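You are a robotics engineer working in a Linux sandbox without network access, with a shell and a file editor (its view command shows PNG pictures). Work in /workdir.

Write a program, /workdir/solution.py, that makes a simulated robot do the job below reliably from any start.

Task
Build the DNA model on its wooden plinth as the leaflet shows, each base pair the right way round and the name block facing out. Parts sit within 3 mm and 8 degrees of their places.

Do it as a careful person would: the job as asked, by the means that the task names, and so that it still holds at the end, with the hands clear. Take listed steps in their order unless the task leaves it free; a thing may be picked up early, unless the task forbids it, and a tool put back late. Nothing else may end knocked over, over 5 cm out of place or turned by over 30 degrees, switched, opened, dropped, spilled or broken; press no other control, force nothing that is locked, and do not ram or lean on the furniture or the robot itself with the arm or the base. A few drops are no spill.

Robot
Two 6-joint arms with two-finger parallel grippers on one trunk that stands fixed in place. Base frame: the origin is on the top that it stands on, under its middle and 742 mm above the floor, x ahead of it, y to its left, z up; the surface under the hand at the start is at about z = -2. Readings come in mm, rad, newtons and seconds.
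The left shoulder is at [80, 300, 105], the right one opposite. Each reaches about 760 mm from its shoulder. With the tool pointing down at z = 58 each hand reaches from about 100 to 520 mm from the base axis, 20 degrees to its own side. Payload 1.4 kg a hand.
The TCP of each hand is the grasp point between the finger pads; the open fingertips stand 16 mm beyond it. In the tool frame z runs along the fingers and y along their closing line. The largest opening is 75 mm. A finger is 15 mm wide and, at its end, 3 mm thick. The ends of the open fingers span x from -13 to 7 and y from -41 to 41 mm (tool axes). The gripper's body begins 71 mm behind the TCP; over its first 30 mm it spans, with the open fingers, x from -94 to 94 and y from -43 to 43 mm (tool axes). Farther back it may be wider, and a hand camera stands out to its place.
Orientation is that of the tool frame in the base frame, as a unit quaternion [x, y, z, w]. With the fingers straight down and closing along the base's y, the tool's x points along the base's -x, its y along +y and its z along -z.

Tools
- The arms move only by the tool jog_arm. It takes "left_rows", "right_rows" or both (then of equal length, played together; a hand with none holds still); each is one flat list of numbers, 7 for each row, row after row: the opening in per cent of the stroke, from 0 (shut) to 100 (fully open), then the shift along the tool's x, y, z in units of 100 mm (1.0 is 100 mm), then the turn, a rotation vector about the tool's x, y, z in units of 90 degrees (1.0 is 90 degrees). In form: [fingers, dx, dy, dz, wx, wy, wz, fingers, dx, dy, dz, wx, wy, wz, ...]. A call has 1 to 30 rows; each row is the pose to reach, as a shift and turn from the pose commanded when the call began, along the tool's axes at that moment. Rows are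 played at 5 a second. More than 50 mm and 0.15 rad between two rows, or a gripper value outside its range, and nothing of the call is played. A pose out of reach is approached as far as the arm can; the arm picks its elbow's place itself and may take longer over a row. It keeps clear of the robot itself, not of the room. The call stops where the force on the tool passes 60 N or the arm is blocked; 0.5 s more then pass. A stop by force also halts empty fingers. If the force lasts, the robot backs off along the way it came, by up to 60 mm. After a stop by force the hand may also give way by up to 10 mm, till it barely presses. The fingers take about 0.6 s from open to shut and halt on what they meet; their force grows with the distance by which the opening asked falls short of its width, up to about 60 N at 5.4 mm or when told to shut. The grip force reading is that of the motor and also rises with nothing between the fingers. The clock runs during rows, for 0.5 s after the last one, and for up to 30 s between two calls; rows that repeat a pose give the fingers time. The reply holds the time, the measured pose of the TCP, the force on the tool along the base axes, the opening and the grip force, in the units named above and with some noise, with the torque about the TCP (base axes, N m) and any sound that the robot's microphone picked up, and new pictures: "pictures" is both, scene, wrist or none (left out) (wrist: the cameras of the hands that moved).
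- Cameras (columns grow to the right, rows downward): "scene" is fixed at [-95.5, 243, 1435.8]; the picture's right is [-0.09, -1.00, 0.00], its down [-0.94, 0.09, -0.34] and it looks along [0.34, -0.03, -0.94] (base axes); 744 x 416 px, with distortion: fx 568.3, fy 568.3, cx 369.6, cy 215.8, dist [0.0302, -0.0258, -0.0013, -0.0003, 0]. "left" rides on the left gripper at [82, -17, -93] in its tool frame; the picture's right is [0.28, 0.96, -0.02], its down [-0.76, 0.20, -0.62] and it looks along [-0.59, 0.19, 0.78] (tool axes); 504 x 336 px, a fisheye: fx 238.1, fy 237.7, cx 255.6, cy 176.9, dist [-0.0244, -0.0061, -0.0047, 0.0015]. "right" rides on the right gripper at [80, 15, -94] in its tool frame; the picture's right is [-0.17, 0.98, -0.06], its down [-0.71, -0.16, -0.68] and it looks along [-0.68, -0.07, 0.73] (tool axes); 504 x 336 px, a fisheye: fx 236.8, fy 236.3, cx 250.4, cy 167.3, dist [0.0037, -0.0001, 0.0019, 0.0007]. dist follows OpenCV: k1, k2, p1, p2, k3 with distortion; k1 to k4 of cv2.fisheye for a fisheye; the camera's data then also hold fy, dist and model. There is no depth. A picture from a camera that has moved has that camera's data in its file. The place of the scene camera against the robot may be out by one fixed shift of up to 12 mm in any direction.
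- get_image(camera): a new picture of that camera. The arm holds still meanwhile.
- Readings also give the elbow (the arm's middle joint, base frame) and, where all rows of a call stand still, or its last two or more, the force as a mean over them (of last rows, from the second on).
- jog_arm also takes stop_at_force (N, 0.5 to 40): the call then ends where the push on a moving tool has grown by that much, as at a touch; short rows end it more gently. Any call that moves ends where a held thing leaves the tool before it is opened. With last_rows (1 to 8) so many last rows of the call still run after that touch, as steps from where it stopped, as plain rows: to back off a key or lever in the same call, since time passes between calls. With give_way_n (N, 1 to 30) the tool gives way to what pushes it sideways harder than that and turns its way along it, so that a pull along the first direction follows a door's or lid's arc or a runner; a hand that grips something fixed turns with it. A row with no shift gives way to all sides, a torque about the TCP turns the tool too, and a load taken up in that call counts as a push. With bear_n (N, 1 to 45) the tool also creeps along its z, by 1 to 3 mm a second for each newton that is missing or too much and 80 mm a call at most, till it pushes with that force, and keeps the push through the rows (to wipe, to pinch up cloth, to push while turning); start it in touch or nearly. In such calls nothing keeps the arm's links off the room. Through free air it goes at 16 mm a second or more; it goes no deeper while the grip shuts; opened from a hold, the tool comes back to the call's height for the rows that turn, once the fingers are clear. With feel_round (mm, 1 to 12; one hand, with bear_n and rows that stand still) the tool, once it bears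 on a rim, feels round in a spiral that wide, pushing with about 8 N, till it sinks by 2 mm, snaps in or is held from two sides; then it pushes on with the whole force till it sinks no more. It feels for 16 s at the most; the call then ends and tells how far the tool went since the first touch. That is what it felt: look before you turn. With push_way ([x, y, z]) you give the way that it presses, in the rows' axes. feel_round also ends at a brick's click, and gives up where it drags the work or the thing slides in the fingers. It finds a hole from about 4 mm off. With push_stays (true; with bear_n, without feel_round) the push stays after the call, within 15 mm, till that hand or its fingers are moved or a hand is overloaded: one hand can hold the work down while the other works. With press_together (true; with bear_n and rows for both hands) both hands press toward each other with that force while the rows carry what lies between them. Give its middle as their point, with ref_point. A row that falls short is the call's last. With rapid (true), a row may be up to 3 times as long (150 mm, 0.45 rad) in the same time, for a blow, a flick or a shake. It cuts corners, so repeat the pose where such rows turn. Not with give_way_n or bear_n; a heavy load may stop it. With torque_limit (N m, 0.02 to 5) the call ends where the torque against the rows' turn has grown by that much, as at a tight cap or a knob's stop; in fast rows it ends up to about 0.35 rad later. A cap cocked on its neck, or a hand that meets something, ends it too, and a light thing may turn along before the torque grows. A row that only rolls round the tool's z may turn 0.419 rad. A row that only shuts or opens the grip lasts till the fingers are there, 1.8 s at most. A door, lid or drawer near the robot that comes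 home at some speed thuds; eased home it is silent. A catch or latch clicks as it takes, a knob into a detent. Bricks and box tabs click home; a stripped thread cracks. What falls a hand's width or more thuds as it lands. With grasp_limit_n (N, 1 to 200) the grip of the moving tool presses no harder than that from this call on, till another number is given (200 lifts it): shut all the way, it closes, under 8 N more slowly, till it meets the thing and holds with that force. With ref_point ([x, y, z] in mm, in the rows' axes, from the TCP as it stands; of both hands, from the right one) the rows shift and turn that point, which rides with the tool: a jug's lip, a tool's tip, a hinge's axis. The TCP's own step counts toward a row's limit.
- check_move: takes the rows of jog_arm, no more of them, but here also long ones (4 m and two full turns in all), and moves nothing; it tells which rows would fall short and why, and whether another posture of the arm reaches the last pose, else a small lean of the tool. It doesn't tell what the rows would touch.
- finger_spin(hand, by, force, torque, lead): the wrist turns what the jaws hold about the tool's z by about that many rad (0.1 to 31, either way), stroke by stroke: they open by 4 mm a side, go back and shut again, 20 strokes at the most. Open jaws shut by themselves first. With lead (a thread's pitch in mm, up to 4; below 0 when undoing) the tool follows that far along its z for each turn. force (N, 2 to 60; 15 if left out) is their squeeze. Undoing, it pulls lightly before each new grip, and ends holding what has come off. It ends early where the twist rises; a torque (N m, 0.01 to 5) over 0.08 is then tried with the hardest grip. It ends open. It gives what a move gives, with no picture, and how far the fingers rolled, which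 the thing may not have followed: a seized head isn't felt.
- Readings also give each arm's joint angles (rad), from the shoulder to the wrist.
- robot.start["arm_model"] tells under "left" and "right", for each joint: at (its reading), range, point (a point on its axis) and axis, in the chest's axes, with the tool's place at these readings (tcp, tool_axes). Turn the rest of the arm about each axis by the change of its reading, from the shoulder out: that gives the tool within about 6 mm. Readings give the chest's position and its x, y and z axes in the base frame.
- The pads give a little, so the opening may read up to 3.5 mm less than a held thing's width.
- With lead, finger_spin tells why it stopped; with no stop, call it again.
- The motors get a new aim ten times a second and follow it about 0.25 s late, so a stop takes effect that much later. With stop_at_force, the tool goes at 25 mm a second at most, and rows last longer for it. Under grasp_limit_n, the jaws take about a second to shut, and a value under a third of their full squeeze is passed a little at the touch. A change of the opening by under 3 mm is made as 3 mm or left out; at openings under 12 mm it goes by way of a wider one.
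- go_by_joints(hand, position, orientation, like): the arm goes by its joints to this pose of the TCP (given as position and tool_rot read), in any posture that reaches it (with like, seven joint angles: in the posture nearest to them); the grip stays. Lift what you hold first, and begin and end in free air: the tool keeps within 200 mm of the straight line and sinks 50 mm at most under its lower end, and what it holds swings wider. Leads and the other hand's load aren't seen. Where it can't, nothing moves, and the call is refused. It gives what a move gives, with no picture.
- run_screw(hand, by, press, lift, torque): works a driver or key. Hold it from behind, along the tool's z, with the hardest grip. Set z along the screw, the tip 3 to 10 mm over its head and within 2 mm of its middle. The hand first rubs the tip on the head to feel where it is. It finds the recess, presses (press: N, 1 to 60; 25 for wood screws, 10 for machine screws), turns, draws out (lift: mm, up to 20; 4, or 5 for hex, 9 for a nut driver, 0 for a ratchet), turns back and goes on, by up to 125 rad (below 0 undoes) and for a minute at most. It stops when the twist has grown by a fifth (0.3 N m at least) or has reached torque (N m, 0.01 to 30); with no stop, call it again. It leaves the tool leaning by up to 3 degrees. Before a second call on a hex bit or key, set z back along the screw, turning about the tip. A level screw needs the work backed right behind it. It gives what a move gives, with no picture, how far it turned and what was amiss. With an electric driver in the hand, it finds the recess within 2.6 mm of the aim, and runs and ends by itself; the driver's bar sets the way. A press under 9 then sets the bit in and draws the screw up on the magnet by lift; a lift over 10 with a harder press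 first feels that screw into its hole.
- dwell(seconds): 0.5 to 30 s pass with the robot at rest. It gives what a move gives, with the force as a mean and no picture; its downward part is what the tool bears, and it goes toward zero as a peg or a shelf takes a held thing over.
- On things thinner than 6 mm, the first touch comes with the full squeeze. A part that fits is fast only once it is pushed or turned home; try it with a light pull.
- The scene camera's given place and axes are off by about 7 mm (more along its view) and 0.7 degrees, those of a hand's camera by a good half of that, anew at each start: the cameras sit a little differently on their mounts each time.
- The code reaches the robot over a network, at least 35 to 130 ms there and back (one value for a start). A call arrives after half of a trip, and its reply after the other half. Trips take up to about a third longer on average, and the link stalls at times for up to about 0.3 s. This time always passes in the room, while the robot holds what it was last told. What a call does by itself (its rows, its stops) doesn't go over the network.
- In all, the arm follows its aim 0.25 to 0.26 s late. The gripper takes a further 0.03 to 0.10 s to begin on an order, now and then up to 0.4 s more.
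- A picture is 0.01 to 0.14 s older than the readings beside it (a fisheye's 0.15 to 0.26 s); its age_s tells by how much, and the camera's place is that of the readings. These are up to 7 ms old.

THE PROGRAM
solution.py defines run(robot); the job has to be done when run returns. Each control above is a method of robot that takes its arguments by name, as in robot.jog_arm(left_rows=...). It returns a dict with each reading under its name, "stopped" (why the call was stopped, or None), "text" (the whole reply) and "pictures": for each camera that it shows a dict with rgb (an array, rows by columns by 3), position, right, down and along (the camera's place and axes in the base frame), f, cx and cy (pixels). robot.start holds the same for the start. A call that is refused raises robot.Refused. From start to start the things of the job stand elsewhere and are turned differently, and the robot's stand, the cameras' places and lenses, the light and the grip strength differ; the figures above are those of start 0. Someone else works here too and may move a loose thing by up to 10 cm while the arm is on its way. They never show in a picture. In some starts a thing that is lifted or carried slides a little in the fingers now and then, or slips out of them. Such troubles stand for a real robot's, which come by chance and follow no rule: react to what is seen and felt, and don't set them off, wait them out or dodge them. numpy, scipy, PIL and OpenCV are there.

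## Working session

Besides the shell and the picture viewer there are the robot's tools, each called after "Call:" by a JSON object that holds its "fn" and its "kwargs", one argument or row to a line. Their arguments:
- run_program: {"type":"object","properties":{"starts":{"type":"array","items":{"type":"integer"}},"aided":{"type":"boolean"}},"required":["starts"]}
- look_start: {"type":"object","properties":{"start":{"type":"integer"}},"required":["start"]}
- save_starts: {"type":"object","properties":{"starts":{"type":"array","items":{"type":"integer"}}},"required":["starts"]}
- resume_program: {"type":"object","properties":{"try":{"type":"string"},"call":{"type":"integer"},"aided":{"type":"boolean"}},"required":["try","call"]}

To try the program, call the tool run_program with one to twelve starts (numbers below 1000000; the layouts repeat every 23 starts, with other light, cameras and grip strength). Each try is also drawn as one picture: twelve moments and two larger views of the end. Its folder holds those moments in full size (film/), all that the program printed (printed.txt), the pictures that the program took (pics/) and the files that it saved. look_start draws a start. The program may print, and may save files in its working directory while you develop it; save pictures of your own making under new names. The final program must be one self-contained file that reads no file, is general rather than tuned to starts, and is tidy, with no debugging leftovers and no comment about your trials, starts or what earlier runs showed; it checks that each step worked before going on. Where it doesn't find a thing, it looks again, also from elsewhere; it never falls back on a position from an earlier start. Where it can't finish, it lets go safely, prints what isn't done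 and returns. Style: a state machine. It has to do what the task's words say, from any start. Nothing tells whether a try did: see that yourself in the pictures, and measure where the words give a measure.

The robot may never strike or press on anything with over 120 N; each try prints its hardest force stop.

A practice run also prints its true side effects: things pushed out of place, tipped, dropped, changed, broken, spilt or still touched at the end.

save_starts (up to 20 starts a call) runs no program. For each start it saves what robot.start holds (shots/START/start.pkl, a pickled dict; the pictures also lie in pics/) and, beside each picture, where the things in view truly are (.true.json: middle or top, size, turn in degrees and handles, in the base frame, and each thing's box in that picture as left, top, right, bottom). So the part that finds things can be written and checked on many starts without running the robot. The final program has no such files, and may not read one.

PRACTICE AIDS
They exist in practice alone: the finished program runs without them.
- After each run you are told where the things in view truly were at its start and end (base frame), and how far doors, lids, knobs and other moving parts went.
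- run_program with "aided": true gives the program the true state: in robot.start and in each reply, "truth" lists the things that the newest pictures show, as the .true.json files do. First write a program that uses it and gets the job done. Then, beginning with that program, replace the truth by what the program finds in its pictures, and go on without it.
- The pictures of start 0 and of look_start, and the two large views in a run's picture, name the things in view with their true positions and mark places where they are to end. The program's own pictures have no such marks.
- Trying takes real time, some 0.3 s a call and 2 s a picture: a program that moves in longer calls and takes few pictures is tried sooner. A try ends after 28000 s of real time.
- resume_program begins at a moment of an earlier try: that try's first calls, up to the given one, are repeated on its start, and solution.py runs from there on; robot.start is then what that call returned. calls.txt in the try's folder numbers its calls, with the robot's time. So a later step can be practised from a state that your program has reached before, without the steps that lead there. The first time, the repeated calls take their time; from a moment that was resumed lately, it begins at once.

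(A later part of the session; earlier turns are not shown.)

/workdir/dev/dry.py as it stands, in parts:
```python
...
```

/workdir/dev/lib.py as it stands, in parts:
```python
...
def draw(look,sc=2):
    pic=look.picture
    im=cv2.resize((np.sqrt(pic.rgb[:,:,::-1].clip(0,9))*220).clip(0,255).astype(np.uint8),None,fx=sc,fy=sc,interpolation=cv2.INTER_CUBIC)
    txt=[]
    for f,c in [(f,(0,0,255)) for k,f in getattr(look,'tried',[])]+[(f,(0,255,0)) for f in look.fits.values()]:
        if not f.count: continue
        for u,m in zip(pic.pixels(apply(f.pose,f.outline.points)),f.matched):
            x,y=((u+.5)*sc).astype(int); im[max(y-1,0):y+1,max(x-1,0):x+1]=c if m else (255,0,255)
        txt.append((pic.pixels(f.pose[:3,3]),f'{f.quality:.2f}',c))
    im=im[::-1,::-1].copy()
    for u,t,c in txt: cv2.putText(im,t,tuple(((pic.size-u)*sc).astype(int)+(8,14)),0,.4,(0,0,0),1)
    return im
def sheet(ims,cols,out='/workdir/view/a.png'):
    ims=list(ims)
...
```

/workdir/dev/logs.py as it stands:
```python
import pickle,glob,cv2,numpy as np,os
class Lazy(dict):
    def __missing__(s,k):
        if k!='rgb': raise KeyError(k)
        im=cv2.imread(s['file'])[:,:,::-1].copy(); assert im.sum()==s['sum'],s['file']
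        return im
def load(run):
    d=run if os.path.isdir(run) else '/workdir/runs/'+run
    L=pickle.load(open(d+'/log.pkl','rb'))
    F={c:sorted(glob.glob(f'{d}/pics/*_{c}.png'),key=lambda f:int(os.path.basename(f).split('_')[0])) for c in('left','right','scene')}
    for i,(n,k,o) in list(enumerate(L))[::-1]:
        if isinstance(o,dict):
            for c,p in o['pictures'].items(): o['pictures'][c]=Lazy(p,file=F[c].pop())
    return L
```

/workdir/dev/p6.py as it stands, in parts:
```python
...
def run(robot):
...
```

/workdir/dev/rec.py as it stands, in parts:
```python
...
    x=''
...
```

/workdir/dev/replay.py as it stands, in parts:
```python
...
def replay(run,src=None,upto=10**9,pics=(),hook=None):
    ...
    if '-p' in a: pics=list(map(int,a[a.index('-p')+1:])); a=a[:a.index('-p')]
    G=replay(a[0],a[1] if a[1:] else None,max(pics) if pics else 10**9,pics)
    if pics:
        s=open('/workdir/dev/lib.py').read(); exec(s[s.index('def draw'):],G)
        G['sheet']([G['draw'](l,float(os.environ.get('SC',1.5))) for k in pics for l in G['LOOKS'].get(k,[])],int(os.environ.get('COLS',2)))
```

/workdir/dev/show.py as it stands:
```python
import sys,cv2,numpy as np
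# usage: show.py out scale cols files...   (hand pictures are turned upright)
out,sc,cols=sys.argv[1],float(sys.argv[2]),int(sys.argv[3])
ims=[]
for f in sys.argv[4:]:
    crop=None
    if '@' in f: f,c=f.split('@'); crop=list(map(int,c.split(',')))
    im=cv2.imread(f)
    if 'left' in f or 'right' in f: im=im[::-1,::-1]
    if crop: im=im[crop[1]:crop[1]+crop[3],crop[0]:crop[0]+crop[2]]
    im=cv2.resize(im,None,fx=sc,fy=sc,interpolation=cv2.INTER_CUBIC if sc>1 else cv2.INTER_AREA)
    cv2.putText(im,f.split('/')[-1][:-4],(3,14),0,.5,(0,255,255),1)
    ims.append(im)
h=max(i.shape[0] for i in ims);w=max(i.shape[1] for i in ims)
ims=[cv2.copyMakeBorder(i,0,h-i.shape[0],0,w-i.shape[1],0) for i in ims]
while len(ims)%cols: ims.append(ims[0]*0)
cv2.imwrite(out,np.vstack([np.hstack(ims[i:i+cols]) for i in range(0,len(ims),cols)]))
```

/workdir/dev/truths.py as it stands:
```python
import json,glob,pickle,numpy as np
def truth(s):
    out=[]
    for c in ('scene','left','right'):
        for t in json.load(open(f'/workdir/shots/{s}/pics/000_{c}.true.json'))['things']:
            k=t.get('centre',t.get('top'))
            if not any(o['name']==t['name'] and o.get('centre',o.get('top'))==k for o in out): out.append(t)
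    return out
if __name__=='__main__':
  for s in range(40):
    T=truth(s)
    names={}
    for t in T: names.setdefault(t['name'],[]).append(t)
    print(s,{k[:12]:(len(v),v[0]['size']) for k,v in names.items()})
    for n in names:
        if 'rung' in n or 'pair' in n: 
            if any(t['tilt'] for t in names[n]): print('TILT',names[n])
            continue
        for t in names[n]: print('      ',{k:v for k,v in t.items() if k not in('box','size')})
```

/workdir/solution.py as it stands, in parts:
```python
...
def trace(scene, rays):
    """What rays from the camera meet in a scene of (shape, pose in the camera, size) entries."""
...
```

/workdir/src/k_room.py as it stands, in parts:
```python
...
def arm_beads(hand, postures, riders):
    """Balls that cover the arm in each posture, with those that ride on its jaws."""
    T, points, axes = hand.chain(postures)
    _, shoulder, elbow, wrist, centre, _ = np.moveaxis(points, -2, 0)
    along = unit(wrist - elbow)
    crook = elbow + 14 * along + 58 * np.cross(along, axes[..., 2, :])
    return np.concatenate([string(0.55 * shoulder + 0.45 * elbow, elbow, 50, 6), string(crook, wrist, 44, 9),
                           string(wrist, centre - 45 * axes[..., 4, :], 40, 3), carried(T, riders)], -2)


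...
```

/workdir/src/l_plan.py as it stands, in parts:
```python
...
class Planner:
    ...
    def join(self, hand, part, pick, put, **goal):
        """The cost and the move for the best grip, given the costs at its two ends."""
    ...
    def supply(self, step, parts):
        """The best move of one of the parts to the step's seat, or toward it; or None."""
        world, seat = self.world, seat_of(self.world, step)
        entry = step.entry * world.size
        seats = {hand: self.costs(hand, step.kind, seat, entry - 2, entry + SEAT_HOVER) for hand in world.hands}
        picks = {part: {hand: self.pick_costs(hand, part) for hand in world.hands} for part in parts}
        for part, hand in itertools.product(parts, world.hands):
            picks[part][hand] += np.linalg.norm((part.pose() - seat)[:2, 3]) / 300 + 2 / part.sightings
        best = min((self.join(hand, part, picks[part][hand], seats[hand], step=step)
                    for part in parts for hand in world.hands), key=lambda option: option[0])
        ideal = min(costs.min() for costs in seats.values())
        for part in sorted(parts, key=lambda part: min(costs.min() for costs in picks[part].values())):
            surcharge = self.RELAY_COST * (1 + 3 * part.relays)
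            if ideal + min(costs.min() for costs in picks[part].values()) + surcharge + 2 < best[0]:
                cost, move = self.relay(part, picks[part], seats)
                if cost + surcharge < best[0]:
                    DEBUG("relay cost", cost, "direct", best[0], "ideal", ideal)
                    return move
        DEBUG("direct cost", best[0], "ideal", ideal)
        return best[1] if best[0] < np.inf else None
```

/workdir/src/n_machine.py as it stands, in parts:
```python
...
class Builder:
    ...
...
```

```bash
            print("The %s was not found." % (step.kind if world.plinth else PLINTH).name)
            return self.finish
        if not parts[0].front_known:
            return self.find_front
        hemmed = planner.hemmed_in()
        urgent = ([part for part in parts if part.parent is world.plinth]
                  or [part for part in parts if part in hemmed])
        self.move = planner.supply(step, urgent) if urgent else None
        if step.under and step.under.under:
            for part in hemmed:
                self.move = self.move or (planner.clear_away(part) if part.relays < 2 else None)
        self.move = self.move or planner.supply(step, parts)
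        if not self.move:
            raise Setback("no hand can bring %s to its place" % step.name)
        return self.approach

    # -- Taking a part -------------------------------------------------------

    def approach(self):
        """Brings the open jaws down around the part, by sight."""
        body, move = self.body, self.move
        hand, part = move.hand, move.part
        body.make_way_for(hand)
        self.world.handled = part
        hover = hand.reach(shift(z=PICK_HOVER) @ part.pose(), move.grip)[0]
        body.travel(hand, hover, move.width + JAW_PLAY, look=True)
        for _ in range(4):
            if not body.sees(part):
                self.give_up_on(part)
            off = (hand.jaws.pose() @ inverse(move.grip) - part.pose())[:3, 3]
            if np.linalg.norm(off[:2]) < 2.0 and abs(off[2]) < 1.3:
                return self.grasp
            way = [shift(z=z) @ part.pose() for z in (0.8 * off[2], 0.1 * off[2], 0.0)]
            body.glide(hand, way, move.grip, 6, look=True)
        raise Setback("the jaws do not get around the %s" % part.kind.name)

    def holds(self):
        return abs(self.move.hand.arm.gap + 1 - self.move.width) < 3.5

    def grasp(self):
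        """Shuts the jaws, checks the width between them and lifts."""
        move = self.move
        hand, part = move.hand, move.part
        in_jaws = inverse(hand.jaws.pose()) @ part.pose()
        planned = inverse(move.grip)
        self.body.set_jaws(hand, 0.0)
        if not self.holds():
            raise Setback("the jaws did not shut on the %s" % part.kind.name)
        # The pads centre the part and square it with themselves.
        lean = rotation_vector(in_jaws[:3, :3] @ planned[:3, :3].T)[1]
        in_jaws = pose(turn(y=lean) @ planned, in_jaws[:3, 3] * (1, 0, 1))
        part.put(hand.jaws, in_jaws @ turn(z=move.twin_turn), spread(0.7, 0.7))
        self.body.rise(hand, PICK_HOVER)
        return self.carry

    # -- Putting it in its place ---------------------------------------------

    def goal(self):
        return seat_of(self.world, self.move.step) if self.move.step else self.move.spot

    def entry(self):
        return self.move.step.entry * self.world.size

    def offset(self):
        """The twist from the goal to the part."""
        off = to_twist(inverse(self.goal()) @ self.move.part.pose())
        off[5] = wrap(off[5], self.move.part.kind.symmetry)
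        return off

    def check_load(self):
        if not self.holds():
            raise Setback("the %s has slipped out of the fingers" % self.move.part.kind.name)
        if not self.body.sees(self.move.part):
            raise Setback("the %s does not sit in the fingers as it did" % self.move.part.kind.name)

    def steer(self, offsets, step, look=False, touching=False):
        """Takes the held part through poses relative to its goal."""
        if touching:
            self.world.belief.loosen(self.world.plinth, spread((0.4, 0.4, 0), (0, 0, 0.3)))
            for part in self.world.parts:
                if part.built_in:
                    self.world.belief.loosen(part, spread((1, 1, 0.1), (0.3, 0.3, 1)) * part.local[2, 3] / 300)
        self.body.glide(self.move.hand, [self.goal() @ T for T in offsets], inverse(self.move.part.local),
                        step, look, touching)

    def carry(self):
        """Takes the part over its goal, and checks that both are as expected."""
        move = self.move
        height = self.entry() + SEAT_HOVER if move.step else PICK_HOVER
        for _ in range(3):
            posture, lean = move.hand.reach(shift(z=height) @ self.goal(), inverse(move.part.local))
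            if lean == np.inf:
                raise Setback("the %s cannot be put down with this grip" % move.part.kind.name)
            self.body.travel(move.hand, posture, look=True)
            self.check_load()
            if np.linalg.norm(self.offset()[:2]) < 12:
                break
        if not move.step:
            return self.set_down
        if not self.body.sees(move.step.under.part if move.step.under else self.world.plinth):
            raise Setback("the seat for %s does not show" % move.step.name)
        return self.align

    def set_down(self):
        """Stands the part on the table, to be taken again."""
        move = self.move
        beads = carried(move.spot[None], move.part.shape.beads(8) * self.world.size)
        if Room(self.world, move.hand).clearance(beads, 5)[0] < 5:
            raise Setback("the spot for the %s is no longer free" % move.part.kind.name)
        self.steer([shift(z=6), shift(z=2), shift(z=-1.5)], 5)
        move.part.relays += 1
        T = move.part.pose()
        move.part.put(self.world.table, shift(*T[:2, 3]) @ turn(z=yaw_of(T)),
                      spread((1, 1, 0.1), (0.1, 0.1, 1.5)))
        self.let_go()
        if not self.body.sees(move.part):
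            self.give_up_on(move.part)
        return self.choose

    def align(self):
        """Centres the part just above its seat, by sight."""
        tolerance = 0.5 if self.move.part.kind is BLOCK else 0.9
        for gap in (3.5, 2.5, 2.0, 2.0):
            self.steer([shift(z=self.entry() + gap)], 4, look=True)
            self.check_load()
            off = self.offset()
            DEBUG("align", off)
            if np.abs(off[:2]).max() < tolerance and abs(off[5]) < 1.2 * tolerance * DEG:
                break
        return self.insert

    def insert(self):
        """Lowers the part with a light push, and eases it about where it catches."""
        move = self.move
        # Every further attempt comes down a little differently.
        miss = from_twist(self.body.chance.normal(0, spread((0.4, 0.4, 0), (0, 0, 1))) * min(move.attempts, 2))
        move.attempts += 1
        self.steer([miss @ shift(z=self.entry() + 1), miss @ shift(z=self.entry() - 4)], 1.5)
        catches = 0
        for _ in range(8):
            height = self.offset()[2]
            aim = max(height - 7, -3.0)
            self.steer([shift(z=aim)], 2, look=aim < -2, touching=True)
            DEBUG("insert", aim, self.offset())
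            if self.offset()[2] < 1.3 and aim < -2:
                return self.release
            if self.offset()[2] > height - 2:
                catches += 1
                if catches > 2:
                    break
                angles = np.arange(10) * np.pi / 4
                circle = [shift(catches * np.cos(a), catches * np.sin(a), aim + 2)
                          @ turn(z=1.5 * catches * DEG * np.sin(1.5 * a)) for a in angles]
                self.steer(circle + [shift(z=aim + 2)], 4, look=True, touching=True)
        self.steer([shift(z=self.entry() + 8)], 3, look=True, touching=True)
        if move.attempts >= 4:
            raise Setback("%s does not go home" % move.step.name)
        return self.align

    def let_go(self):
        self.body.set_jaws(self.move.hand, self.move.width + JAW_PLAY)
        self.body.rise(self.move.hand, PICK_HOVER - 6, look=True)

    def release(self):
        """Lets go, and checks from above that the part sits in its place."""
        part, plinth = self.move.part, self.world.plinth
        part.put(plinth, inverse(plinth.pose()) @ self.goal(), spread((0.7, 0.7, 0.5), (0.4, 0.4, 1.2)))
        self.let_go()
        if not self.body.sees(part):
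            self.give_up_on(part)
        off = self.offset()
        DEBUG("released", off)
        if np.abs(off[:3]).max() > 1.8 or np.linalg.norm(off[3:]) > 5 * DEG:
            raise Setback("%s does not sit right" % self.move.step.name)
        self.move.step.part, part.built_in = part, True
        self.setbacks = self.searches = 0
        return self.choose

    # -- Setbacks and the end ------------------------------------------------

    def recover(self):
        """Gets the hand into free air; what it still holds is stood on the table to start afresh."""
        move, world = self.move, self.world
        if move is None:
            return self.search
        hand, part = move.hand, move.part
        if world.load_of(hand) and self.holds():
            self.body.rise(hand, 10, look=True)
            move.step, move.spot = None, self.planner.refuge(hand, part)
            return self.carry
        if world.load_of(hand):
            world.lose(part)
        self.move = None
        self.body.set_jaws(hand, move.width + JAW_PLAY)
        self.body.rise(hand, PICK_HOVER, look=True)
        return self.choose

    def inspect(self):
        return self.finish

    def finish(self):
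        """Takes the hands clear and tells what is not done."""
        try:
            self.body.make_way_for(None)
        except (Setback, self.robot.Refused) as trouble:
            print("The hands stay where they are:", trouble)
        undone = [step.name for step in self.steps if not step.part]
        print("Not done: " + ", ".join(undone) + "." if undone else "The model is built.")


def run(robot):
    Builder(robot).run()
EOF
python - <<'EOF'
s=open('/workdir/src/l_plan.py').read()
s=s.replace('''    def clear_away(self''','''    def refuge(self, hand, part):
        """A spot where a hand can stand the part that it holds."""
        room, fingers = Room(self.world, hand), hand_beads(hand, hand.arm.gap + JAW_PLAY, 7)
        for spot in self.spots(part, [hand])[:400]:
            postures, leans = hand.reach(np.array([spot, shift(z=PICK_HOVER) @ spot]), inverse(part.local))
            if leans.max() < 4 * DEG and room.clearance(arm_beads(hand, postures, fingers), 6).min() > 5:
                return spot
        raise Setback("there is no free spot for the %s" % part.kind.name)

    def clear_away(self''')
open('/workdir/src/l_plan.py','w').write(s)
EOF
cat > dev/rec.py <<'EOF'


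import pickle, traceback, time
np.set_printoptions(precision=2,suppress=True,linewidth=200)
def DEBUG(*a):
    f=lambda x: f'{x[:3]} {x[3:]/DEG}' if isinstance(x,np.ndarray) and x.shape==(6,) else f'{x:.2f}' if isinstance(x,float) else x
    x=''
    if a[0] in('align','insert','released'):
        m=BUILDER.move; lk=BUILDER.body.looks[-1]; q=lambda p:(lambda f:f'{f.quality:.2f}/{f.count}' if f else '-')(lk.fits.get(p) or lk.misfits.get(p))+'!'*(p not in lk.fits)
        x=f'F {m.hand.arm.force} q {q(m.part)} {q(m.step.under.part if m.step.under else BUILDER.world.plinth)}'
    print(f'  [{len(REC.log)-1}]',*map(f,a),x)
def _wrap(cls,name,before):
    old=getattr(cls,name)
    def new(self,*a,**k): before(self,*a,**k); return old(self,*a,**k)
    setattr(cls,name,new)
def _b(s): global BUILDER; BUILDER=s
_wrap(Builder,'run',_b)
def _a(s):
    m=s.move; G=m.grip
    print(f'[{len(REC.log)-1}] t={REC.last["clock"]:.0f} MOVE',m.hand.arm.side,m.part.kind.name,m.part.pose()[:3,3].round(),'->',m.step.name if m.step else m.spot[:2,3].round(),f'w {m.width:.1f} lean {np.arcsin(G[2,0])/DEG:.0f}')
_wrap(Builder,'approach',_a)
_wrap(World,'lose',lambda s,p:DEBUG('LOSE',p.kind.name,p.pose()[:3,3].round(),p.sightings))
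_wrap(World,'add',lambda s,k,T,*a:len(REC.log)>8 and DEBUG('ADD',k.name,T[:3,3].round(),tilt_of(T)/DEG))
_wrap(Builder,'search',lambda s:DEBUG('SEARCH',[k.name for k in s.missing()]))
class Rec:
    def __init__(s,robot):
        s.r=robot; s.log=[]; s.start=robot.start; s.Refused=robot.Refused; s.add('start',{},robot.start); s.last=robot.start
    def add(s,n,k,o):
        if isinstance(o,dict): o={**o,'pictures':{c:{a:b for a,b in p.items() if a!='rgb'}|{'sum':int(np.asarray(p['rgb']).sum())} for c,p in (o.get('pictures') or {}).items()}}
        s.log.append((n,k,o))
    def __getattr__(s,n):
        def f(**k):
            try: o=getattr(s.r,n)(**k)
            except s.Refused as e:
                s.add(n,k,str(e)); print('REFUSED',n,e); raise
            s.add(n,k,o)
            if 'clock' in o: s.last=o
            if o.get('stopped'): print('STOPPED',len(s.log)-1,o['stopped'])
            for l in o.get('text','').split('\n'):
                if not l.startswith(('clock','left_','right_','chest','left joints','right joints')) and '.png' not in l and l.strip(): print('  TEXT',len(s.log)-1,l[:200])
            return o
        return f
_run=run
def run(robot):
    global REC
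    import sys
    REC=R=Rec(robot); so=sys.stdout; sys.stdout=f=open('trace.txt','w')
    try: _run(R)
    except Exception: print(traceback.format_exc())
    finally: pickle.dump(R.log,open('log.pkl','wb')); sys.stdout=so; f.close()
    L=open('trace.txt').read().split('\n'); print(sum('MOVE' in l for l in L),'moves',sum('Setback' in l for l in L),'setbacks;',L[-2][:70])
EOF
cat > dev/dry.py <<'EOF'
# dry.py RUN...: survey from a log, then the planner and the moves against a perfect robot
import os,sys,glob,time,traceback,io
os.environ['OMP_NUM_THREADS']=os.environ['OPENBLAS_NUM_THREADS']='1'
sys.path.insert(0,'/workdir/dev')
from logs import load
for f in sorted(glob.glob('/workdir/src/*.py'))+['/workdir/dev/rec.py']: exec(compile(open(f).read(),f,'exec'))
class All(dict):
    def __contains__(s,k): return True
def dry(run):
    global REC
    L=load(run)
    class R:
        start=last=L[0][2]; log=[0]
        class Refused(Exception): pass
    REC=R; B=Builder(R); body=B.body; W=B.world
    for n,k,o in L[1:]:
        for h in W.hands:
            a=h.arm; old=a.read; a.note(o); a.lag=(a.lag+a.read-old).clip(-a.STICKING,a.STICKING); h.follow()
            if a.side in o['pictures']: body.looks.append(Look(W,h,o['pictures'][a.side]))
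        if len(body.looks)>=(22 if '007' in run else 12): break
    for h in W.hands: h.arm.get_in_step=lambda:0; h.arm.in_step=True; h.linkage.values[6:12]=0
    body.looks[-1].fits=All(); R.pics=R.rows=0
    def perform(scripts,look=False):
        R.log.append(0); R.pics+=look
        for h,s in scripts.items():
            a=h.arm; T=a.kin.tool(np.array([a.aim]+[x[0] for x in s])); R.rows+=len(s)
            for A,C in zip(T,T[1:]):
                t=to_twist(inverse(A)@C); assert np.linalg.norm(t[:3])<50 and np.linalg.norm(t[3:])<.15,t
            a.rows(*zip(*s)); a.read=a.aim-a.lag*.7; a.gap=a.opening or B.move.width-1; h.follow()
    body.perform=perform; B.read_lettering=lambda b,s:(body.view(b.pose()[:3,3]+np.outer(s,b.pose()[:3,1]),np.outer(s,b.pose()[:3,1]),np.ones(len(s)),190),(-1,True))[1]
    B.MOST_SETBACKS=1; B.MOST_SEARCHES=1
    so=sys.stdout; sys.stdout=f=io.StringIO(); t=time.time()
    try: B.run()
    except Exception: print(traceback.format_exc())
    sys.stdout=so; T=f.getvalue().split('\n'); open('/workdir/view/dry_'+os.path.basename(run)+'.txt','w').write('\n'.join(T))
    print(run[-11:],f't {time.time()-t:.0f} moves',sum('MOVE' in l for l in T),'pics',R.pics,'rows',R.rows,'worst',max([float(l.split()[3]) for l in T if 'direct cost' in l]+[0]),[l[:90] for l in T if 'Setback' in l or 'not found' in l],T[-3][:100] if not T[-2] else T[-2][:40],flush=True)
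for r in sys.argv[1:]: dry(r)
EOF
python dev/dry.py runs/010_start6; grep -v -e insert -e align -e released view/dry_010_start6.txt | cut -c1-150 | head -80
```

```text
/010_start6 t 4 moves 0 pics 5 rows 88 worst 0 [] 
  [5] block guess [ 432. -139.] 0.17 
  [5] block guess [585.  261.5] -0.00 
  [5] block guess [ 424.5 -155.5] -0.00 
  [5] block guess [544.5 174.5] -0.01 
  [5] block guess [ 418.5 -122.5] -0.01 
  [5] block guess [579. 245.] -0.01 
Traceback (most recent call last):
  File "/workdir/dev/dry.py", line 33, in dry
    try: B.run()
         ~~~~~^^
  File "/workdir/dev/rec.py", line 14, in new
    def new(self,*a,**k): before(self,*a,**k); return old(self,*a,**k)
                                                      ~~~^^^^^^^^^^^^^
  File "/workdir/src/n_machine.py", line 23, in run
    state = state()
  File "/workdir/src/n_machine.py", line 85, in find_front
    side, named = self.read_lettering(block, (-1, 1))
                  ~~~~~~~~~~~~~~~~~~~^^^^^^^^^^^^^^^^
  File "/workdir/dev/dry.py", line 30, in <lambda>
    body.perform=perform; B.read_lettering=lambda b,s:(body.view(b.pose()[:3,3]+np.outer(s,b.pose()[:3,1]),np.outer(s,b.pose()[:3,1]),np.ones(len(s)),
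                                                       ~~~~~~~~~^^^^^^^^^^^^^^^^^^^^^^^^^^^^^^^^^^^^^^^^^^^^^^^^^^^^^^^^^^^^^^^^^^^^^^^^^^^^^^^^^^^^^^
  File "/workdir/src/m_skills.py", line 125, in view
    merits = self.view_merits(hand, hand.chain(postures)[0] @ hand.camera.local, points, normals, distance)
  File "/workdir/src/m_skills.py", line 108, in view_merits
    shown = cv2.remap(free, picture.pixels(seen).astype(np.float32) / 8 - 0.5, None, cv2.INTER_LINEAR)
cv2.error: OpenCV(4.12.0) /io/opencv/modules/imgproc/src/imgwarp.cpp:1703: error: (-215:Assertion failed) !_map1.empty() in function 'remap'
```

```bash
cd /workdir && sed -i 's/string(0.55 \* shoulder + 0.45 \* elbow, elbow, 50, 6)/string(0.35 * shoulder + 0.65 * elbow, elbow, 50, 4)/' src/k_room.py && sed -i 's|+ 2 / part.sightings|+ 2 / (1 + part.sightings)|' src/l_plan.py && python dev/dry.py runs/010_start6; grep -v -e insert -e align -e released -e guess view/dry_010_start6.txt | cut -c1-150 | head -80
```

```text
/010_start6 t 26 moves 22 pics 134 rows 1811 worst 7.8 [] The model is built.
  [6] direct cost 7.80 ideal 0.64 
[6] t=0 MOVE left name block [ 432. -139.   -3.] -> name block w 16.2 lean -35
  [17] direct cost 0.82 ideal 0.00 
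[17] t=0 MOVE left rung [424. 206.  -3.] -> rung 1 w 16.2 lean 0
  [27] direct cost 2.16 ideal 1.30 
[27] t=0 MOVE left A-T pair [281.  73.  -3.] -> base pair 1 w 21.9 lean 0
  [39] direct cost 1.09 ideal 0.05 
[39] t=0 MOVE left rung [410. 398.  -3.] -> rung 2 w 16.2 lean 0
  [49] direct cost 2.65 ideal 1.06 
[49] t=0 MOVE left A-T pair [293.  10.  -3.] -> base pair 2 w 21.9 lean 0
  [61] direct cost 1.50 ideal 0.02 
[61] t=0 MOVE left rung [357. 521.  -3.] -> rung 3 w 10.1 lean 0
  [71] direct cost 2.47 ideal 0.92 
[71] t=0 MOVE left G-C pair [199. -44.  -3.] -> base pair 3 w 21.9 lean 0
  [83] direct cost 1.52 ideal 0.01 
[83] t=0 MOVE left rung [218. 424.  -3.] -> rung 4 w 10.1 lean 0
  [93] direct cost 2.63 ideal 0.91 
[93] t=0 MOVE left G-C pair [214. -97.  -3.] -> base pair 4 w 21.9 lean -5
  [105] direct cost 1.64 ideal 0.06 
[105] t=0 MOVE left rung [260. 353.  -3.] -> rung 5 w 10.1 lean 0
  [115] relay cost 2.75 direct inf ideal 1.03 
[115] t=0 MOVE right G-C pair [422. -37.  -3.] -> [280. -20.] w 21.9 lean -10
  [124] direct cost 2.06 ideal 1.03 
[124] t=0 MOVE left G-C pair [280. -20.  -3.] -> base pair 5 w 21.9 lean -5
  [137] direct cost 2.12 ideal 0.02 
[137] t=0 MOVE left rung [249. 667.  -3.] -> rung 6 w 16.2 lean -5
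  [147] direct cost 3.07 ideal 1.54 
[147] t=0 MOVE left A-T pair [408.  30.  -3.] -> base pair 6 w 21.9 lean 0
  [159] direct cost 2.07 ideal 0.15 
[159] t=0 MOVE left rung [532. 370.  -3.] -> rung 7 w 10.1 lean -15
  [169] direct cost 4.00 ideal 1.28 
[169] t=0 MOVE left A-T pair [383. -96.  -3.] -> base pair 7 w 21.9 lean -20
  [181] direct cost 3.37 ideal 0.17 
[181] t=0 MOVE left rung [454. 650.  -3.] -> rung 8 w 10.1 lean -25
  [191] relay cost 4.14 direct inf ideal 1.17 
[191] t=0 MOVE left A-T pair [480.  80.  -3.] -> [380.  80.] w 21.9 lean -20
  [199] direct cost 2.72 ideal 1.17 
[199] t=0 MOVE left A-T pair [380.  80.  -3.] -> base pair 8 w 21.9 lean -15
  [211] direct cost 7.13 ideal 0.25 
[211] t=0 MOVE right rung [ 449. -275.   -3.] -> rung 9 w 16.2 lean -45
  [222] direct cost 4.00 ideal 1.34 
[222] t=0 MOVE left G-C pair [ 294. -153.   -3.] -> base pair 9 w 21.9 lean -20
  [235] direct cost 4.43 ideal 0.33 
[235] t=0 MOVE left cap [ 472. -102.   -3.] -> cap w 29.6 lean -40
The model is built.
```

```bash
cd /workdir && cat src/*.py dev/rec.py > solution.py
(python dev/dry.py runs/010_start{4,7,9,10,11,12} runs/007_start{1,2,3,5,8,13,17,22} > view/dry.txt 2>&1 &)
```

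```text
(no output)
```

Call:
{"fn": "run_program", "kwargs": {
  "starts": [6,10],
  "aided": true
}}

```text
start 6: the program ran to its end; ended at 651 s after 278 calls; force stops 0; side effects: none; picture: runs/011_start6/film.png
truly, at the start (base frame, mm): model plinth middle [294.0, 204.0, 24.0], turned -96.0 degrees; name block middle [433.0, -141.0, 7.0], turned -2.0 degrees; backbone rung middle [260.0, 353.0, 10.0], turned -4.0 degrees; green and red base pair middle [383.0, -96.0, 1.0], turned 175.0 degrees; backbone rung middle [410.0, 398.0, 10.0], turned -74.0 degrees; green and red base pair middle [479.0, 79.0, 1.0], turned 5.0 degrees; backbone rung middle [217.0, 424.0, 10.0], turned -1.0 degrees; yellow and blue base pair middle [422.0, -38.0, 1.0], turned 1.0 degrees; backbone rung middle [357.0, 521.0, 10.0], turned -160.0 degrees; yellow and blue base pair middle [214.0, -97.0, 1.0], turned -2.0 degrees; backbone rung middle [424.0, 206.0, 10.0], turned -72.0 degrees; yellow and blue base pair middle [199.0, -45.0, 1.0], turned -2.0 degrees; backbone rung middle [532.0, 369.0, 10.0], turned 176.0 degrees; green and red base pair middle [281.0, 73.0, 1.0], turned -4.0 degrees; backbone rung middle [249.0, 668.0, 10.0], turned -48.0 degrees; green and red base pair middle [408.0, 29.0, 1.0], turned 9.0 degrees
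truly, at the end (base frame, mm): model plinth middle [294.0, 204.0, 24.0], turned -96.0 degrees; name block middle [240.0, 210.0, 28.0], turned -95.0 degrees; backbone rung middle [293.0, 204.0, 114.0], turned -8.0 degrees; green and red base pair middle [383.0, -96.0, 1.0], turned 175.0 degrees; backbone rung middle [293.0, 204.0, 94.0], turned -44.0 degrees; green and red base pair middle [479.0, 79.0, 1.0], turned 5.0 degrees; backbone rung middle [293.0, 204.0, 76.0], turned -80.0 degrees; yellow and blue base pair middle [422.0, -38.0, 1.0], turned 1.0 degrees; backbone rung middle [357.0, 521.0, 10.0], turned -160.0 degrees; yellow and blue base pair middle [292.0, 204.0, 115.0], turned -7.0 degrees; backbone rung middle [293.0, 204.0, 57.0], turned -116.0 degrees; yellow and blue base pair middle [293.0, 204.0, 96.0], turned -44.0 degrees; backbone rung middle [533.0, 372.0, 10.0], turned 176.0 degrees; green and red base pair middle [293.0, 204.0, 58.0], turned -115.0 degrees; backbone rung middle [247.0, 662.0, 10.0], turned -47.0 degrees; green and red base pair middle [408.0, 29.0, 1.0], turned 9.0 degrees
31 moves 23 setbacks; Not done: rung 5, base pair 5, rung 6, base pair 6, rung 7, base pair

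start 10: the program ran to its end; ended at 599 s after 272 calls; force stops 0; side effects: none; picture: runs/011_start10/film.png
truly, at the start (base frame, mm): model plinth middle [372.0, -162.0, 20.0], turned -73.0 degrees; name block middle [535.0, -498.0, 3.0], turned -57.0 degrees; backbone rung middle [168.0, -82.0, 6.0], turned -174.0 degrees; green and red base pair middle [217.0, -393.0, -2.0], turned 13.0 degrees; backbone rung middle [343.0, 10.0, 6.0], turned 2.0 degrees; green and red base pair middle [448.0, -266.0, -2.0], turned -175.0 degrees; backbone rung middle [406.0, 317.0, 6.0], turned 15.0 degrees; yellow and blue base pair middle [214.0, -284.0, -2.0], turned 26.0 degrees; backbone rung middle [143.0, 118.0, 6.0], turned 96.0 degrees; yellow and blue base pair middle [487.0, -396.0, -2.0], turned 15.0 degrees; backbone rung middle [518.0, -134.0, 6.0], turned -107.0 degrees; yellow and blue base pair middle [320.0, -331.0, -2.0], turned -153.0 degrees; backbone rung middle [341.0, 146.0, 6.0], turned -160.0 degrees; green and red base pair middle [425.0, -326.0, -2.0], turned -180.0 degrees; backbone rung middle [556.0, 31.0, 6.0], turned 9.0 degrees; green and red base pair middle [245.0, -457.0, -2.0], turned -159.0 degrees
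truly, at the end (base frame, mm): model plinth middle [372.0, -162.0, 20.0], turned -73.0 degrees; name block middle [321.0, -178.0, 24.0], turned -73.0 degrees; backbone rung middle [372.0, -161.0, 71.0], turned 123.0 degrees; green and red base pair middle [217.0, -393.0, -2.0], turned 13.0 degrees; backbone rung middle [371.0, -162.0, 52.0], turned -93.0 degrees; green and red base pair middle [372.0, -161.0, 54.0], turned -93.0 degrees; backbone rung middle [406.0, 317.0, 6.0], turned 15.0 degrees; yellow and blue base pair middle [372.0, -162.0, 91.0], turned -21.0 degrees; backbone rung middle [372.0, -161.0, 108.0], turned 15.0 degrees; yellow and blue base pair middle [487.0, -397.0, -2.0], turned 15.0 degrees; backbone rung middle [372.0, -162.0, 89.0], turned -21.0 degrees; yellow and blue base pair middle [373.0, -161.0, 110.0], turned -165.0 degrees; backbone rung middle [373.0, -162.0, 127.0], turned -129.0 degrees; green and red base pair middle [372.0, -161.0, 72.0], turned 123.0 degrees; backbone rung middle [556.0, 31.0, 6.0], turned 9.0 degrees; green and red base pair middle [245.0, -457.0, -2.0], turned -159.0 degrees
37 moves 26 setbacks; Not done: base pair 5, rung 6, base pair 6, rung 7, base pair 7, rung
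```

```bash
cd /workdir; cut -c1-200 view/dry.txt; grep -v -e guess -e 'direct cost' runs/011_start6/trace.txt | cut -c1-130 | head -90
```

```text
/010_start4 t 26 moves 22 pics 134 rows 1830 worst 6.17 [] The model is built.
/010_start7 t 30 moves 21 pics 130 rows 1655 worst 7.8 [] The model is built.
/010_start9 t 42 moves 19 pics 151 rows 2323 worst 5.68 ['The rung was not found.'] Not done: rung 9, base pair 9, cap.
010_start10 t 30 moves 22 pics 134 rows 1722 worst 7.52 [] The model is built.
010_start11 t 30 moves 22 pics 134 rows 1771 worst 5.0 [] The model is built.
010_start12 t 26 moves 22 pics 134 rows 1756 worst 6.3 [] The model is built.
/007_start1 t 35 moves 25 pics 146 rows 2060 worst 6.05 [] The model is built.
/007_start2 t 24 moves 21 pics 130 rows 1705 worst 7.37 [] The model is built.
/007_start3 t 7 moves 0 pics 7 rows 142 worst inf ['Setback: no hand can bring name block to its place', 'Setback: no hand can bring name block to its place'] Not done: name block, rung 1, base pair 
/007_start5 t 32 moves 24 pics 142 rows 1878 worst 12.08 [] The model is built.
/007_start8 t 23 moves 22 pics 134 rows 1781 worst 6.48 [] The model is built.
007_start13 t 27 moves 22 pics 134 rows 1833 worst 7.91 [] The model is built.
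007_start17 t 26 moves 21 pics 130 rows 1754 worst 5.28 [] The model is built.
007_start22 t 32 moves 18 pics 147 rows 2234 worst 6.15 ['The rung was not found.'] Not done: rung 9, base pair 9, cap.
  [8] lettering 1.00 -0.029954314 
[8] t=26 MOVE left name block [ 431. -140.   -2.] -> name block w 16.2 lean -35
Setback: the jaws do not get around the name block
[16] t=47 MOVE left name block [ 432. -140.   -4.] -> name block w 16.3 lean -40
Setback: the jaws do not get around the name block
[23] t=60 MOVE left name block [ 431. -139.   -7.] -> name block w 16.3 lean -35
Setback: the seat for name block does not show
[35] t=90 MOVE left name block [201.  38.  -2.] -> name block w 16.3 lean 0
  [43] align [-0.37 -0.77 10.4 ] [ 0.08 -0.48 -0.06] F [0.6 0.  0.1] q 0.70/99 0.82/463
  [44] align [-0.77 -0.92  7.03] [-0.4   0.49 -0.01] F [ 0.8 -1.2  0. ] q 0.72/90 0.83/468
  [45] align [0.52 0.74 7.33] [ 0.32  0.01 -0.08] F [-0.1  0.2 -1.1] q 0.78/122 0.80/486
  [46] align [0.16 0.4  8.52] [ 0.4  -0.05  0.01] F [-0.8  0.1 -1.2] q 0.76/98 0.82/478
  [48] insert -3.00 [-0.64  0.58  3.5 ] [ 0.48 -0.1   0.14] F [-1.3 -0.6  6.1] q 0.74/108 0.79/479
  [50] insert -3.00 [-0.93  0.13  3.44] [ 0.02  0.45 -0.2 ] F [-0.6 -1.5  3.9] q 0.81/107 0.81/473
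  [52] insert -3.00 [-0.64  0.41  3.22] [ 0.02  0.2  -0.1 ] F [-0.7 -0.8  5.2] q 0.79/107 0.83/560
  [54] align [ 0.37  0.57 10.94] [-0.21 -0.54  0.12] F [-0.4 -0.2  0.4] q 0.86/111 0.83/506
  [55] align [ 0.06 -0.98  6.54] [-0.09 -0.01  0.04] F [-1.5  1.2 -1.4] q 0.79/111 0.81/452
  [56] align [ 0.65 -0.08  8.39] [-0.17 -0.04 -0.08] F [-0.1  1.4 -1.1] q 0.80/97 0.81/460
  [57] align [0.35 0.45 7.21] [-0.02 -0.35 -0.23] F [ 0.1  0.  -0.3] q 0.80/100 0.82/490
  [59] insert -3.00 [-1.03 -0.42  3.54] [ 0.27  0.46 -0.02] F [-0.5 -1.4  3.7] q 0.84/87 0.82/472
  [61] insert -2.54 [-1.64 -2.01  5.  ] [-0.73  0.81 -0.01] F [-0.1  0.5  5.4] q 0.74/90 0.85/522
  [63] insert -1.84 [-0.79 -0.04  4.22] [ 0.55  0.54 -0.28] F [-0.9 -0.8  7. ] q 0.78/125 0.82/537
  [65] align [0.46 0.09 8.94] [ 0.34  0.68 -0.38] F [-1.3  0.4 -0.5] q 0.75/104 0.82/472
  [67] insert -3.00 [ 1.07 -0.24  3.77] [ 0.39 -0.59 -1.13] F [-2.5 -0.7  8.3] q 0.79/107 0.78/455
  [69] insert -2.83 [ 0.53 -0.87  4.45] [-0.21  0.   -0.38] F [-0.7  0.9  4.9] q 0.71/115 0.83/484
  [71] insert -2.34 [ 0.55 -0.79  4.65] [-0.16  0.42 -0.25] F [-1.1 -1.5  6. ] q 0.86/98 0.81/485
  [73] align [ 0.56  0.3  10.66] [-0.01  0.22  0.09] F [ 1.8 -0.3 -0.4] q 0.86/92 0.80/460
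  [74] align [ 0.07 -0.64  7.84] [-0.15  0.02 -0.21] F [ 0.2 -2.1 -0.5] q 0.82/99 0.80/461
  [75] align [ 0.31 -0.83  7.95] [-0.01 -0.17  0.15] F [-0.4  0.1 -0.1] q 0.71/119 0.80/495
  [76] align [0.37 0.72 7.49] [ 0.22 -0.2   0.07] F [-0.7 -0.3 -1.2] q 0.84/120 0.80/487
  [78] insert -2.83 [-1.02 -0.99  4.28] [-0.05  0.14  0.3 ] F [-1.9 -0.5  6.8] q 0.78/74 0.83/485
  [80] insert -2.73 [-1.18 -0.82  4.31] [ 0.16  0.59 -0.1 ] F [-1.5 -1.2  6.9] q 0.83/100 0.85/501
  [82] insert -3.00 [-1.16 -0.54  3.93] [-0.2   0.58 -0.5 ] F [-1.2 -0.7  7.1] q 0.84/89 0.80/465
Setback: name block does not go home
  [88] LOSE name block [178.  21.  -2.] 64 
Setback: the name block is not where it was
  [90] SEARCH ['name block'] 
  [91] ADD name block [178.  22.  -2.] 0.00 
  [92] lettering 1.00 0.018313706 
[92] t=219 MOVE left name block [179.  22.  -3.] -> name block w 16.2 lean 5
  [99] align [ 0.15 -0.14  9.39] [-0.23 -0.42 -0.19] F [-0.2  0.5 -0.2] q 0.79/96 0.78/384
  [101] insert -3.00 [ 0.4   0.2  -0.73] [ 0.05 -0.49  0.86] F [-0.2 -0.3  3.8] q 0.86/58 0.81/515
  [103] released [ 0.05 -0.24 -0.42] [ 0.15 -0.17  0.2 ] F [-0.4  0.8 -0.6] q 0.63/117 0.77/510
[103] t=245 MOVE left rung [425. 206.  -3.] -> rung 1 w 16.2 lean 0
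  [110] align [1.42 0.49 9.94] [ 0.07  0.19 -0.2 ] F [-0.9  0.1 -1.1] q 0.80/307 0.84/411
  [111] align [ 0.71 -0.25  9.16] [-0.01  0.1   0.16] F [-1.2  0.  -0.8] q 0.79/308 0.85/410
  [113] insert -2.06 [ 0.14 -0.15  0.29] [-0.03 -0.26 -0.24] F [ 0.2 -0.6  1.7] q 0.88/282 0.85/404
  [115] released [-0.18 -0.12  0.2 ] [-0.01  0.06 -0.41] F [-0.2  0.2 -0.4] q 0.90/292 0.89/375
[115] t=272 MOVE left A-T pair [282.  73.  -2.] -> base pair 1 w 21.9 lean 0
  [121] align [-1.19 -1.36 19.71] [-0.16  0.16  0.03] F [ 0.6 -0.2  0.7] q 0.85/177 0.78/93
  [122] align [-0.18 -0.53 18.02] [-0.01 -0.11 -0.17] F [-0.7  0.5  0.3] q 0.86/172 0.85/91
  [124] insert 6.76 [0.35 1.02 7.85] [ 0.06 -0.09 -0.16] F [0.  1.3 0.6] q 0.86/172 0.85/91
  [125] insert 0.85 [0.46 1.25 2.95] [ 0.06 -0.08 -0.16] F [ 0.1 -0.5  0.8] q 0.86/172 0.85/91
  [126] insert -3.00 [-0.1   0.17 -0.12] [ 0.06 -0.17 -0.19] F [0.2 0.4 0.4] q 0.92/141 0.82/124
  [128] released [ 0.09 -0.33  0.31] [ 0.12 -0.14  0.48] F [-0.1  0.7 -1. ] q 0.95/164 0.88/153
[128] t=300 MOVE left rung [261. 353.  -2.] -> rung 2 w 10.2 lean 0
  [129] LOSE rung [261. 353.  -3.] 16 
Setback: the rung is not where it was
  [131] SEARCH ['rung'] 
  [132] ADD rung [261. 353.  -3.] 0.05 
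[132] t=313 MOVE left rung [411. 398.  -3.] -> rung 2 w 16.2 lean 0
Setback: the jaws do not get around the rung
[139] t=328 MOVE left rung [411. 397.  -2.] -> rung 2 w 16.2 lean 0
  [141] LOSE rung [411. 397.  -2.] 34 
Setback: the rung is not where it was
  [143] SEARCH ['rung'] 
  [144] ADD rung [410. 398.  -2.] 0.04 
[144] t=340 MOVE left rung [219. 424.  -3.] -> rung 2 w 16.2 lean 0
  [151] align [-0.55 -0.52 11.51] [-0.11  0.47 -0.17] F [-0.2  0.5  0.1] q 0.88/299 0.93/97
  [153] insert -3.00 [-0.22 -0.02  0.14] [ 0.16 -0.07 -0.01] F [ 0.9 -0.8  3.5] q 0.86/293 0.92/102
  [155] released [-0.25 -0.1   0.1 ] [-0.04  0.16 -0.29] F [-0.1  0.4 -0.7] q 0.94/305 0.92/97
[155] t=368 MOVE left A-T pair [293.   9.  -3.] -> base pair 2 w 21.9 lean 0
  [162] align [-0.48 -0.8  20.7 ] [-0.43  0.28  0.22] F [0.5 0.  0.4] q 0.82/184 0.79/103
  [164] insert 4.86 [-0.18 -0.63  4.84] [ 0.15  0.04 -0.14] F [ 0.6  0.  -0.1] q 0.82/184 0.79/103
  [165] insert -2.16 [-0.06  0.15 -0.54] [-0.38  0.63 -0.42] F [0.2 0.  2.8] q 0.74/139 0.81/119
  [167] released [-0.35 -0.01 -0.03] [-0.2   0.53 -0.04] F [-0.5  0.1 -0.2] q 0.88/165 0.92/146
[167] t=398 MOVE left rung [261. 353.  -2.] -> rung 3 w 10.2 lean 0
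  [168] LOSE rung [261. 353.  -2.] 7 
Setback: the rung is not where it was
  [170] SEARCH ['rung'] 
  [171] ADD rung [261. 353.  -2.] 0.04 
[171] t=411 MOVE left rung [358. 521.  -3.] -> rung 3 w 10.2 lean 0
  [172] LOSE rung [358. 521.  -3.] 28 
Setback: the rung is not where it was
  [174] SEARCH ['rung'] 
  [175] ADD rung [358. 521.  -2.] 0.10 
[175] t=423 MOVE left rung [411. 398.  -2.] -> rung 3 w 16.3 lean 0
  [181] align [ 0.79  0.06 10.52] [0.21 0.18 0.31] F [ 1.2  0.1 -0.2] q 0.82/296 0.71/97
  [183] insert -2.69 [ 0.06 -0.4   0.01] [ 0.08 -0.09  0.1 ] F [ 0.6 -0.4  3. ] q 0.84/293 0.73/109
  [185] released [-0.06 -0.36  0.08] [-0.02  0.01 -0.06] F [ 0.  -0.2  0.5] q 0.94/305 0.84/97
```

```bash
cd /workdir && python - <<'EOF'
s=open('dev/lib.py').read()
s=s.replace("for k,f in getattr(look,'tried',[])]","for k,f in look.misfits.items() if k not in look.fits]")
s=s.replace("    return im\ndef sheet","    if os.environ.get('CROP'): h,w=im.shape[:2]; im=im[int(h*.17):int(h*.9),int(w*.3):int(w*.75)]\n    return im\ndef sheet").replace("    pic=look.picture\n","    import os\n    pic=look.picture\n")
open('dev/lib.py','w').write(s)
s=open('dev/replay.py').read()
s=s.replace("    G=replay(a[0]","    if pics and not os.environ.get('V'): sys.stdout=open('/dev/null','w')\n    G=replay(a[0]")
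open('dev/replay.py','w').write(s)
EOF
CROP=1 SC=2 COLS=4 python dev/replay.py runs/011_start6 -p 9 11 29 48 88 129 141 168
```

```text
(no output)
```

View /workdir/view/a.png

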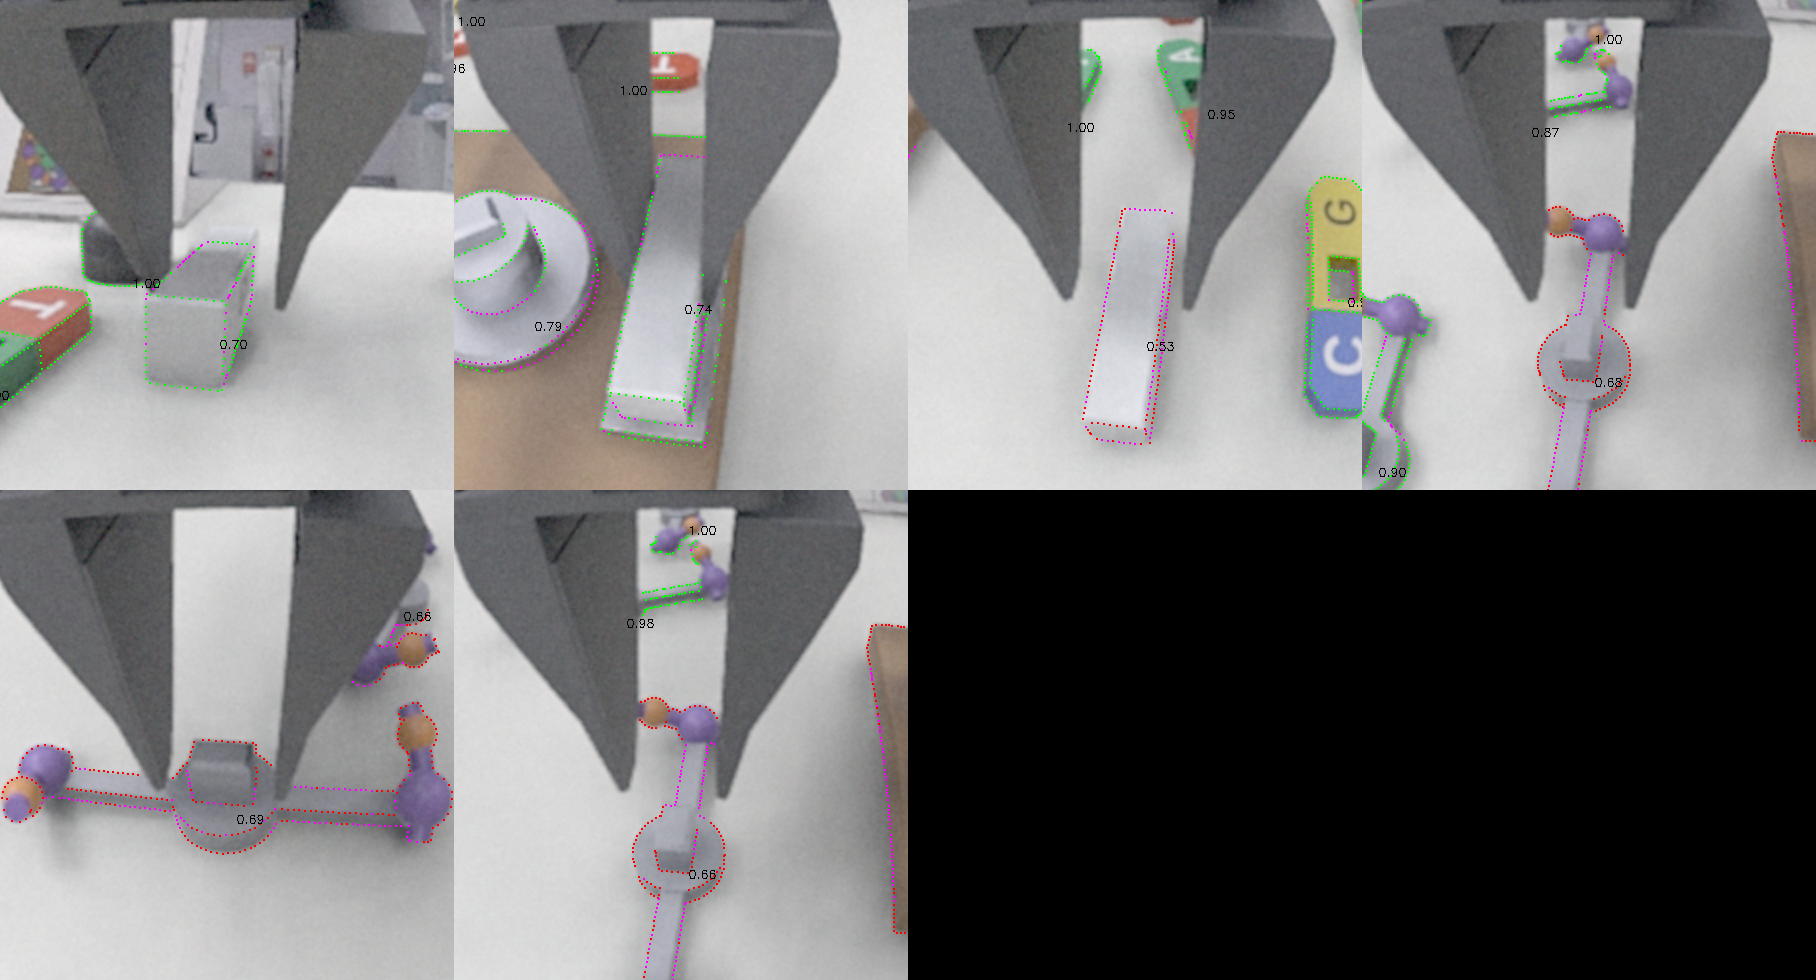

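```bash
cd /workdir && cat > dev/pic.py <<'EOF'
# pic.py RUN scale cols call[@x,y,w,h]...
import sys,subprocess
sys.path.insert(0,'/workdir/dev')
from logs import load
F=[]
for a in sys.argv[3:]:
    if a.startswith('runs'): L=load(a); continue
    c,*r=a.split('@'); c=int(c)
    while not L[c][2]['pictures']: c+=1
    F+=[p['file']+''.join('@'+x for x in r) for p in L[c][2]['pictures'].values()]
subprocess.run(['python','/workdir/dev/show.py','/workdir/view/a.png',sys.argv[1],sys.argv[2]]+F)
EOF
grep -v -e guess -e 'direct cost' runs/011_start10/trace.txt | cut -c1-130 | head -20; python dev/pic.py 2 2 runs/011_start6 28 runs/011_start10 20
```

```text
  [8] lettering 1.00 0.3115251 
[8] t=27 MOVE right name block [ 535. -497.   -6.] -> name block w 16.0 lean -20
Setback: the jaws do not get around the name block
[15] t=41 MOVE right name block [ 535. -498.   -7.] -> name block w 16.0 lean -20
Setback: the jaws do not get around the name block
[22] t=53 MOVE right name block [ 535. -496.   -5.] -> name block w 16.0 lean -20
  [30] align [-1.28  0.13 10.75] [-0.28 -0.23 -0.35] F [1.3 0.  1. ] q 0.85/115 0.67/559!
  [31] align [-1.32  0.44  7.45] [-0.15  0.04 -0.01] F [ 0.9 -0.3 -0.2] q 0.77/87 0.67/509!
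  [32] align [ 0.21 -0.35  6.09] [-0.09 -0.09  0.2 ] F [-0.2  0.4 -0.7] q 0.83/116 0.68/553!
  [34] insert -3.00 [ 2.21 -0.3  -1.13] [ 0.36 -0.2  -0.47] F [-0.3  0.   0.5] q 0.74/74 0.57/516!
  [36] released [ 0.1  -0.06 -0.63] [-0.06  0.36 -0.41] F [-1.4 -0.8 -2.5] q 0.94/86 0.71/546
[36] t=81 MOVE right rung [343.  11.  -6.] -> rung 1 w 16.0 lean -5
  [42] align [-0.31  0.42 12.31] [ 0.19 -0.15 -0.2 ] F [ 2.2  0.1 -0.5] q 0.84/302 0.83/481
  [44] insert -3.00 [ 0.03  0.4  -0.01] [ 0.16  0.14 -0.12] F [-0.3  0.4  1.8] q 0.91/272 0.79/481
  [46] released [0.1  0.16 0.2 ] [-0.    0.05  0.23] F [-1.3 -1.2 -1. ] q 0.94/298 0.89/451
[46] t=108 MOVE right A-T pair [ 448. -264.   -6.] -> base pair 1 w 21.6 lean -5
  [52] align [ 0.14 -2.05 18.49] [-0.73  0.09 -0.06] F [ 0.9  0.8 -0.1] q 0.73/180 0.86/96
  [53] align [ 0.34  0.11 18.5 ] [-0.04 -0.21 -0.07] F [ 0.2  0.2 -0.2] q 0.76/184 0.80/108
  [55] insert 6.47 [-0.71  0.07  7.2 ] [ 0.53 -0.07  0.4 ] F [ 1.   0.  -0.3] q 0.76/184 0.80/108
  [56] insert 0.20 [-0.41 -0.22  0.92] [ 0.53 -0.07  0.4 ] F [ 0.5 -0.7 -0.1] q 0.76/184 0.80/108
```

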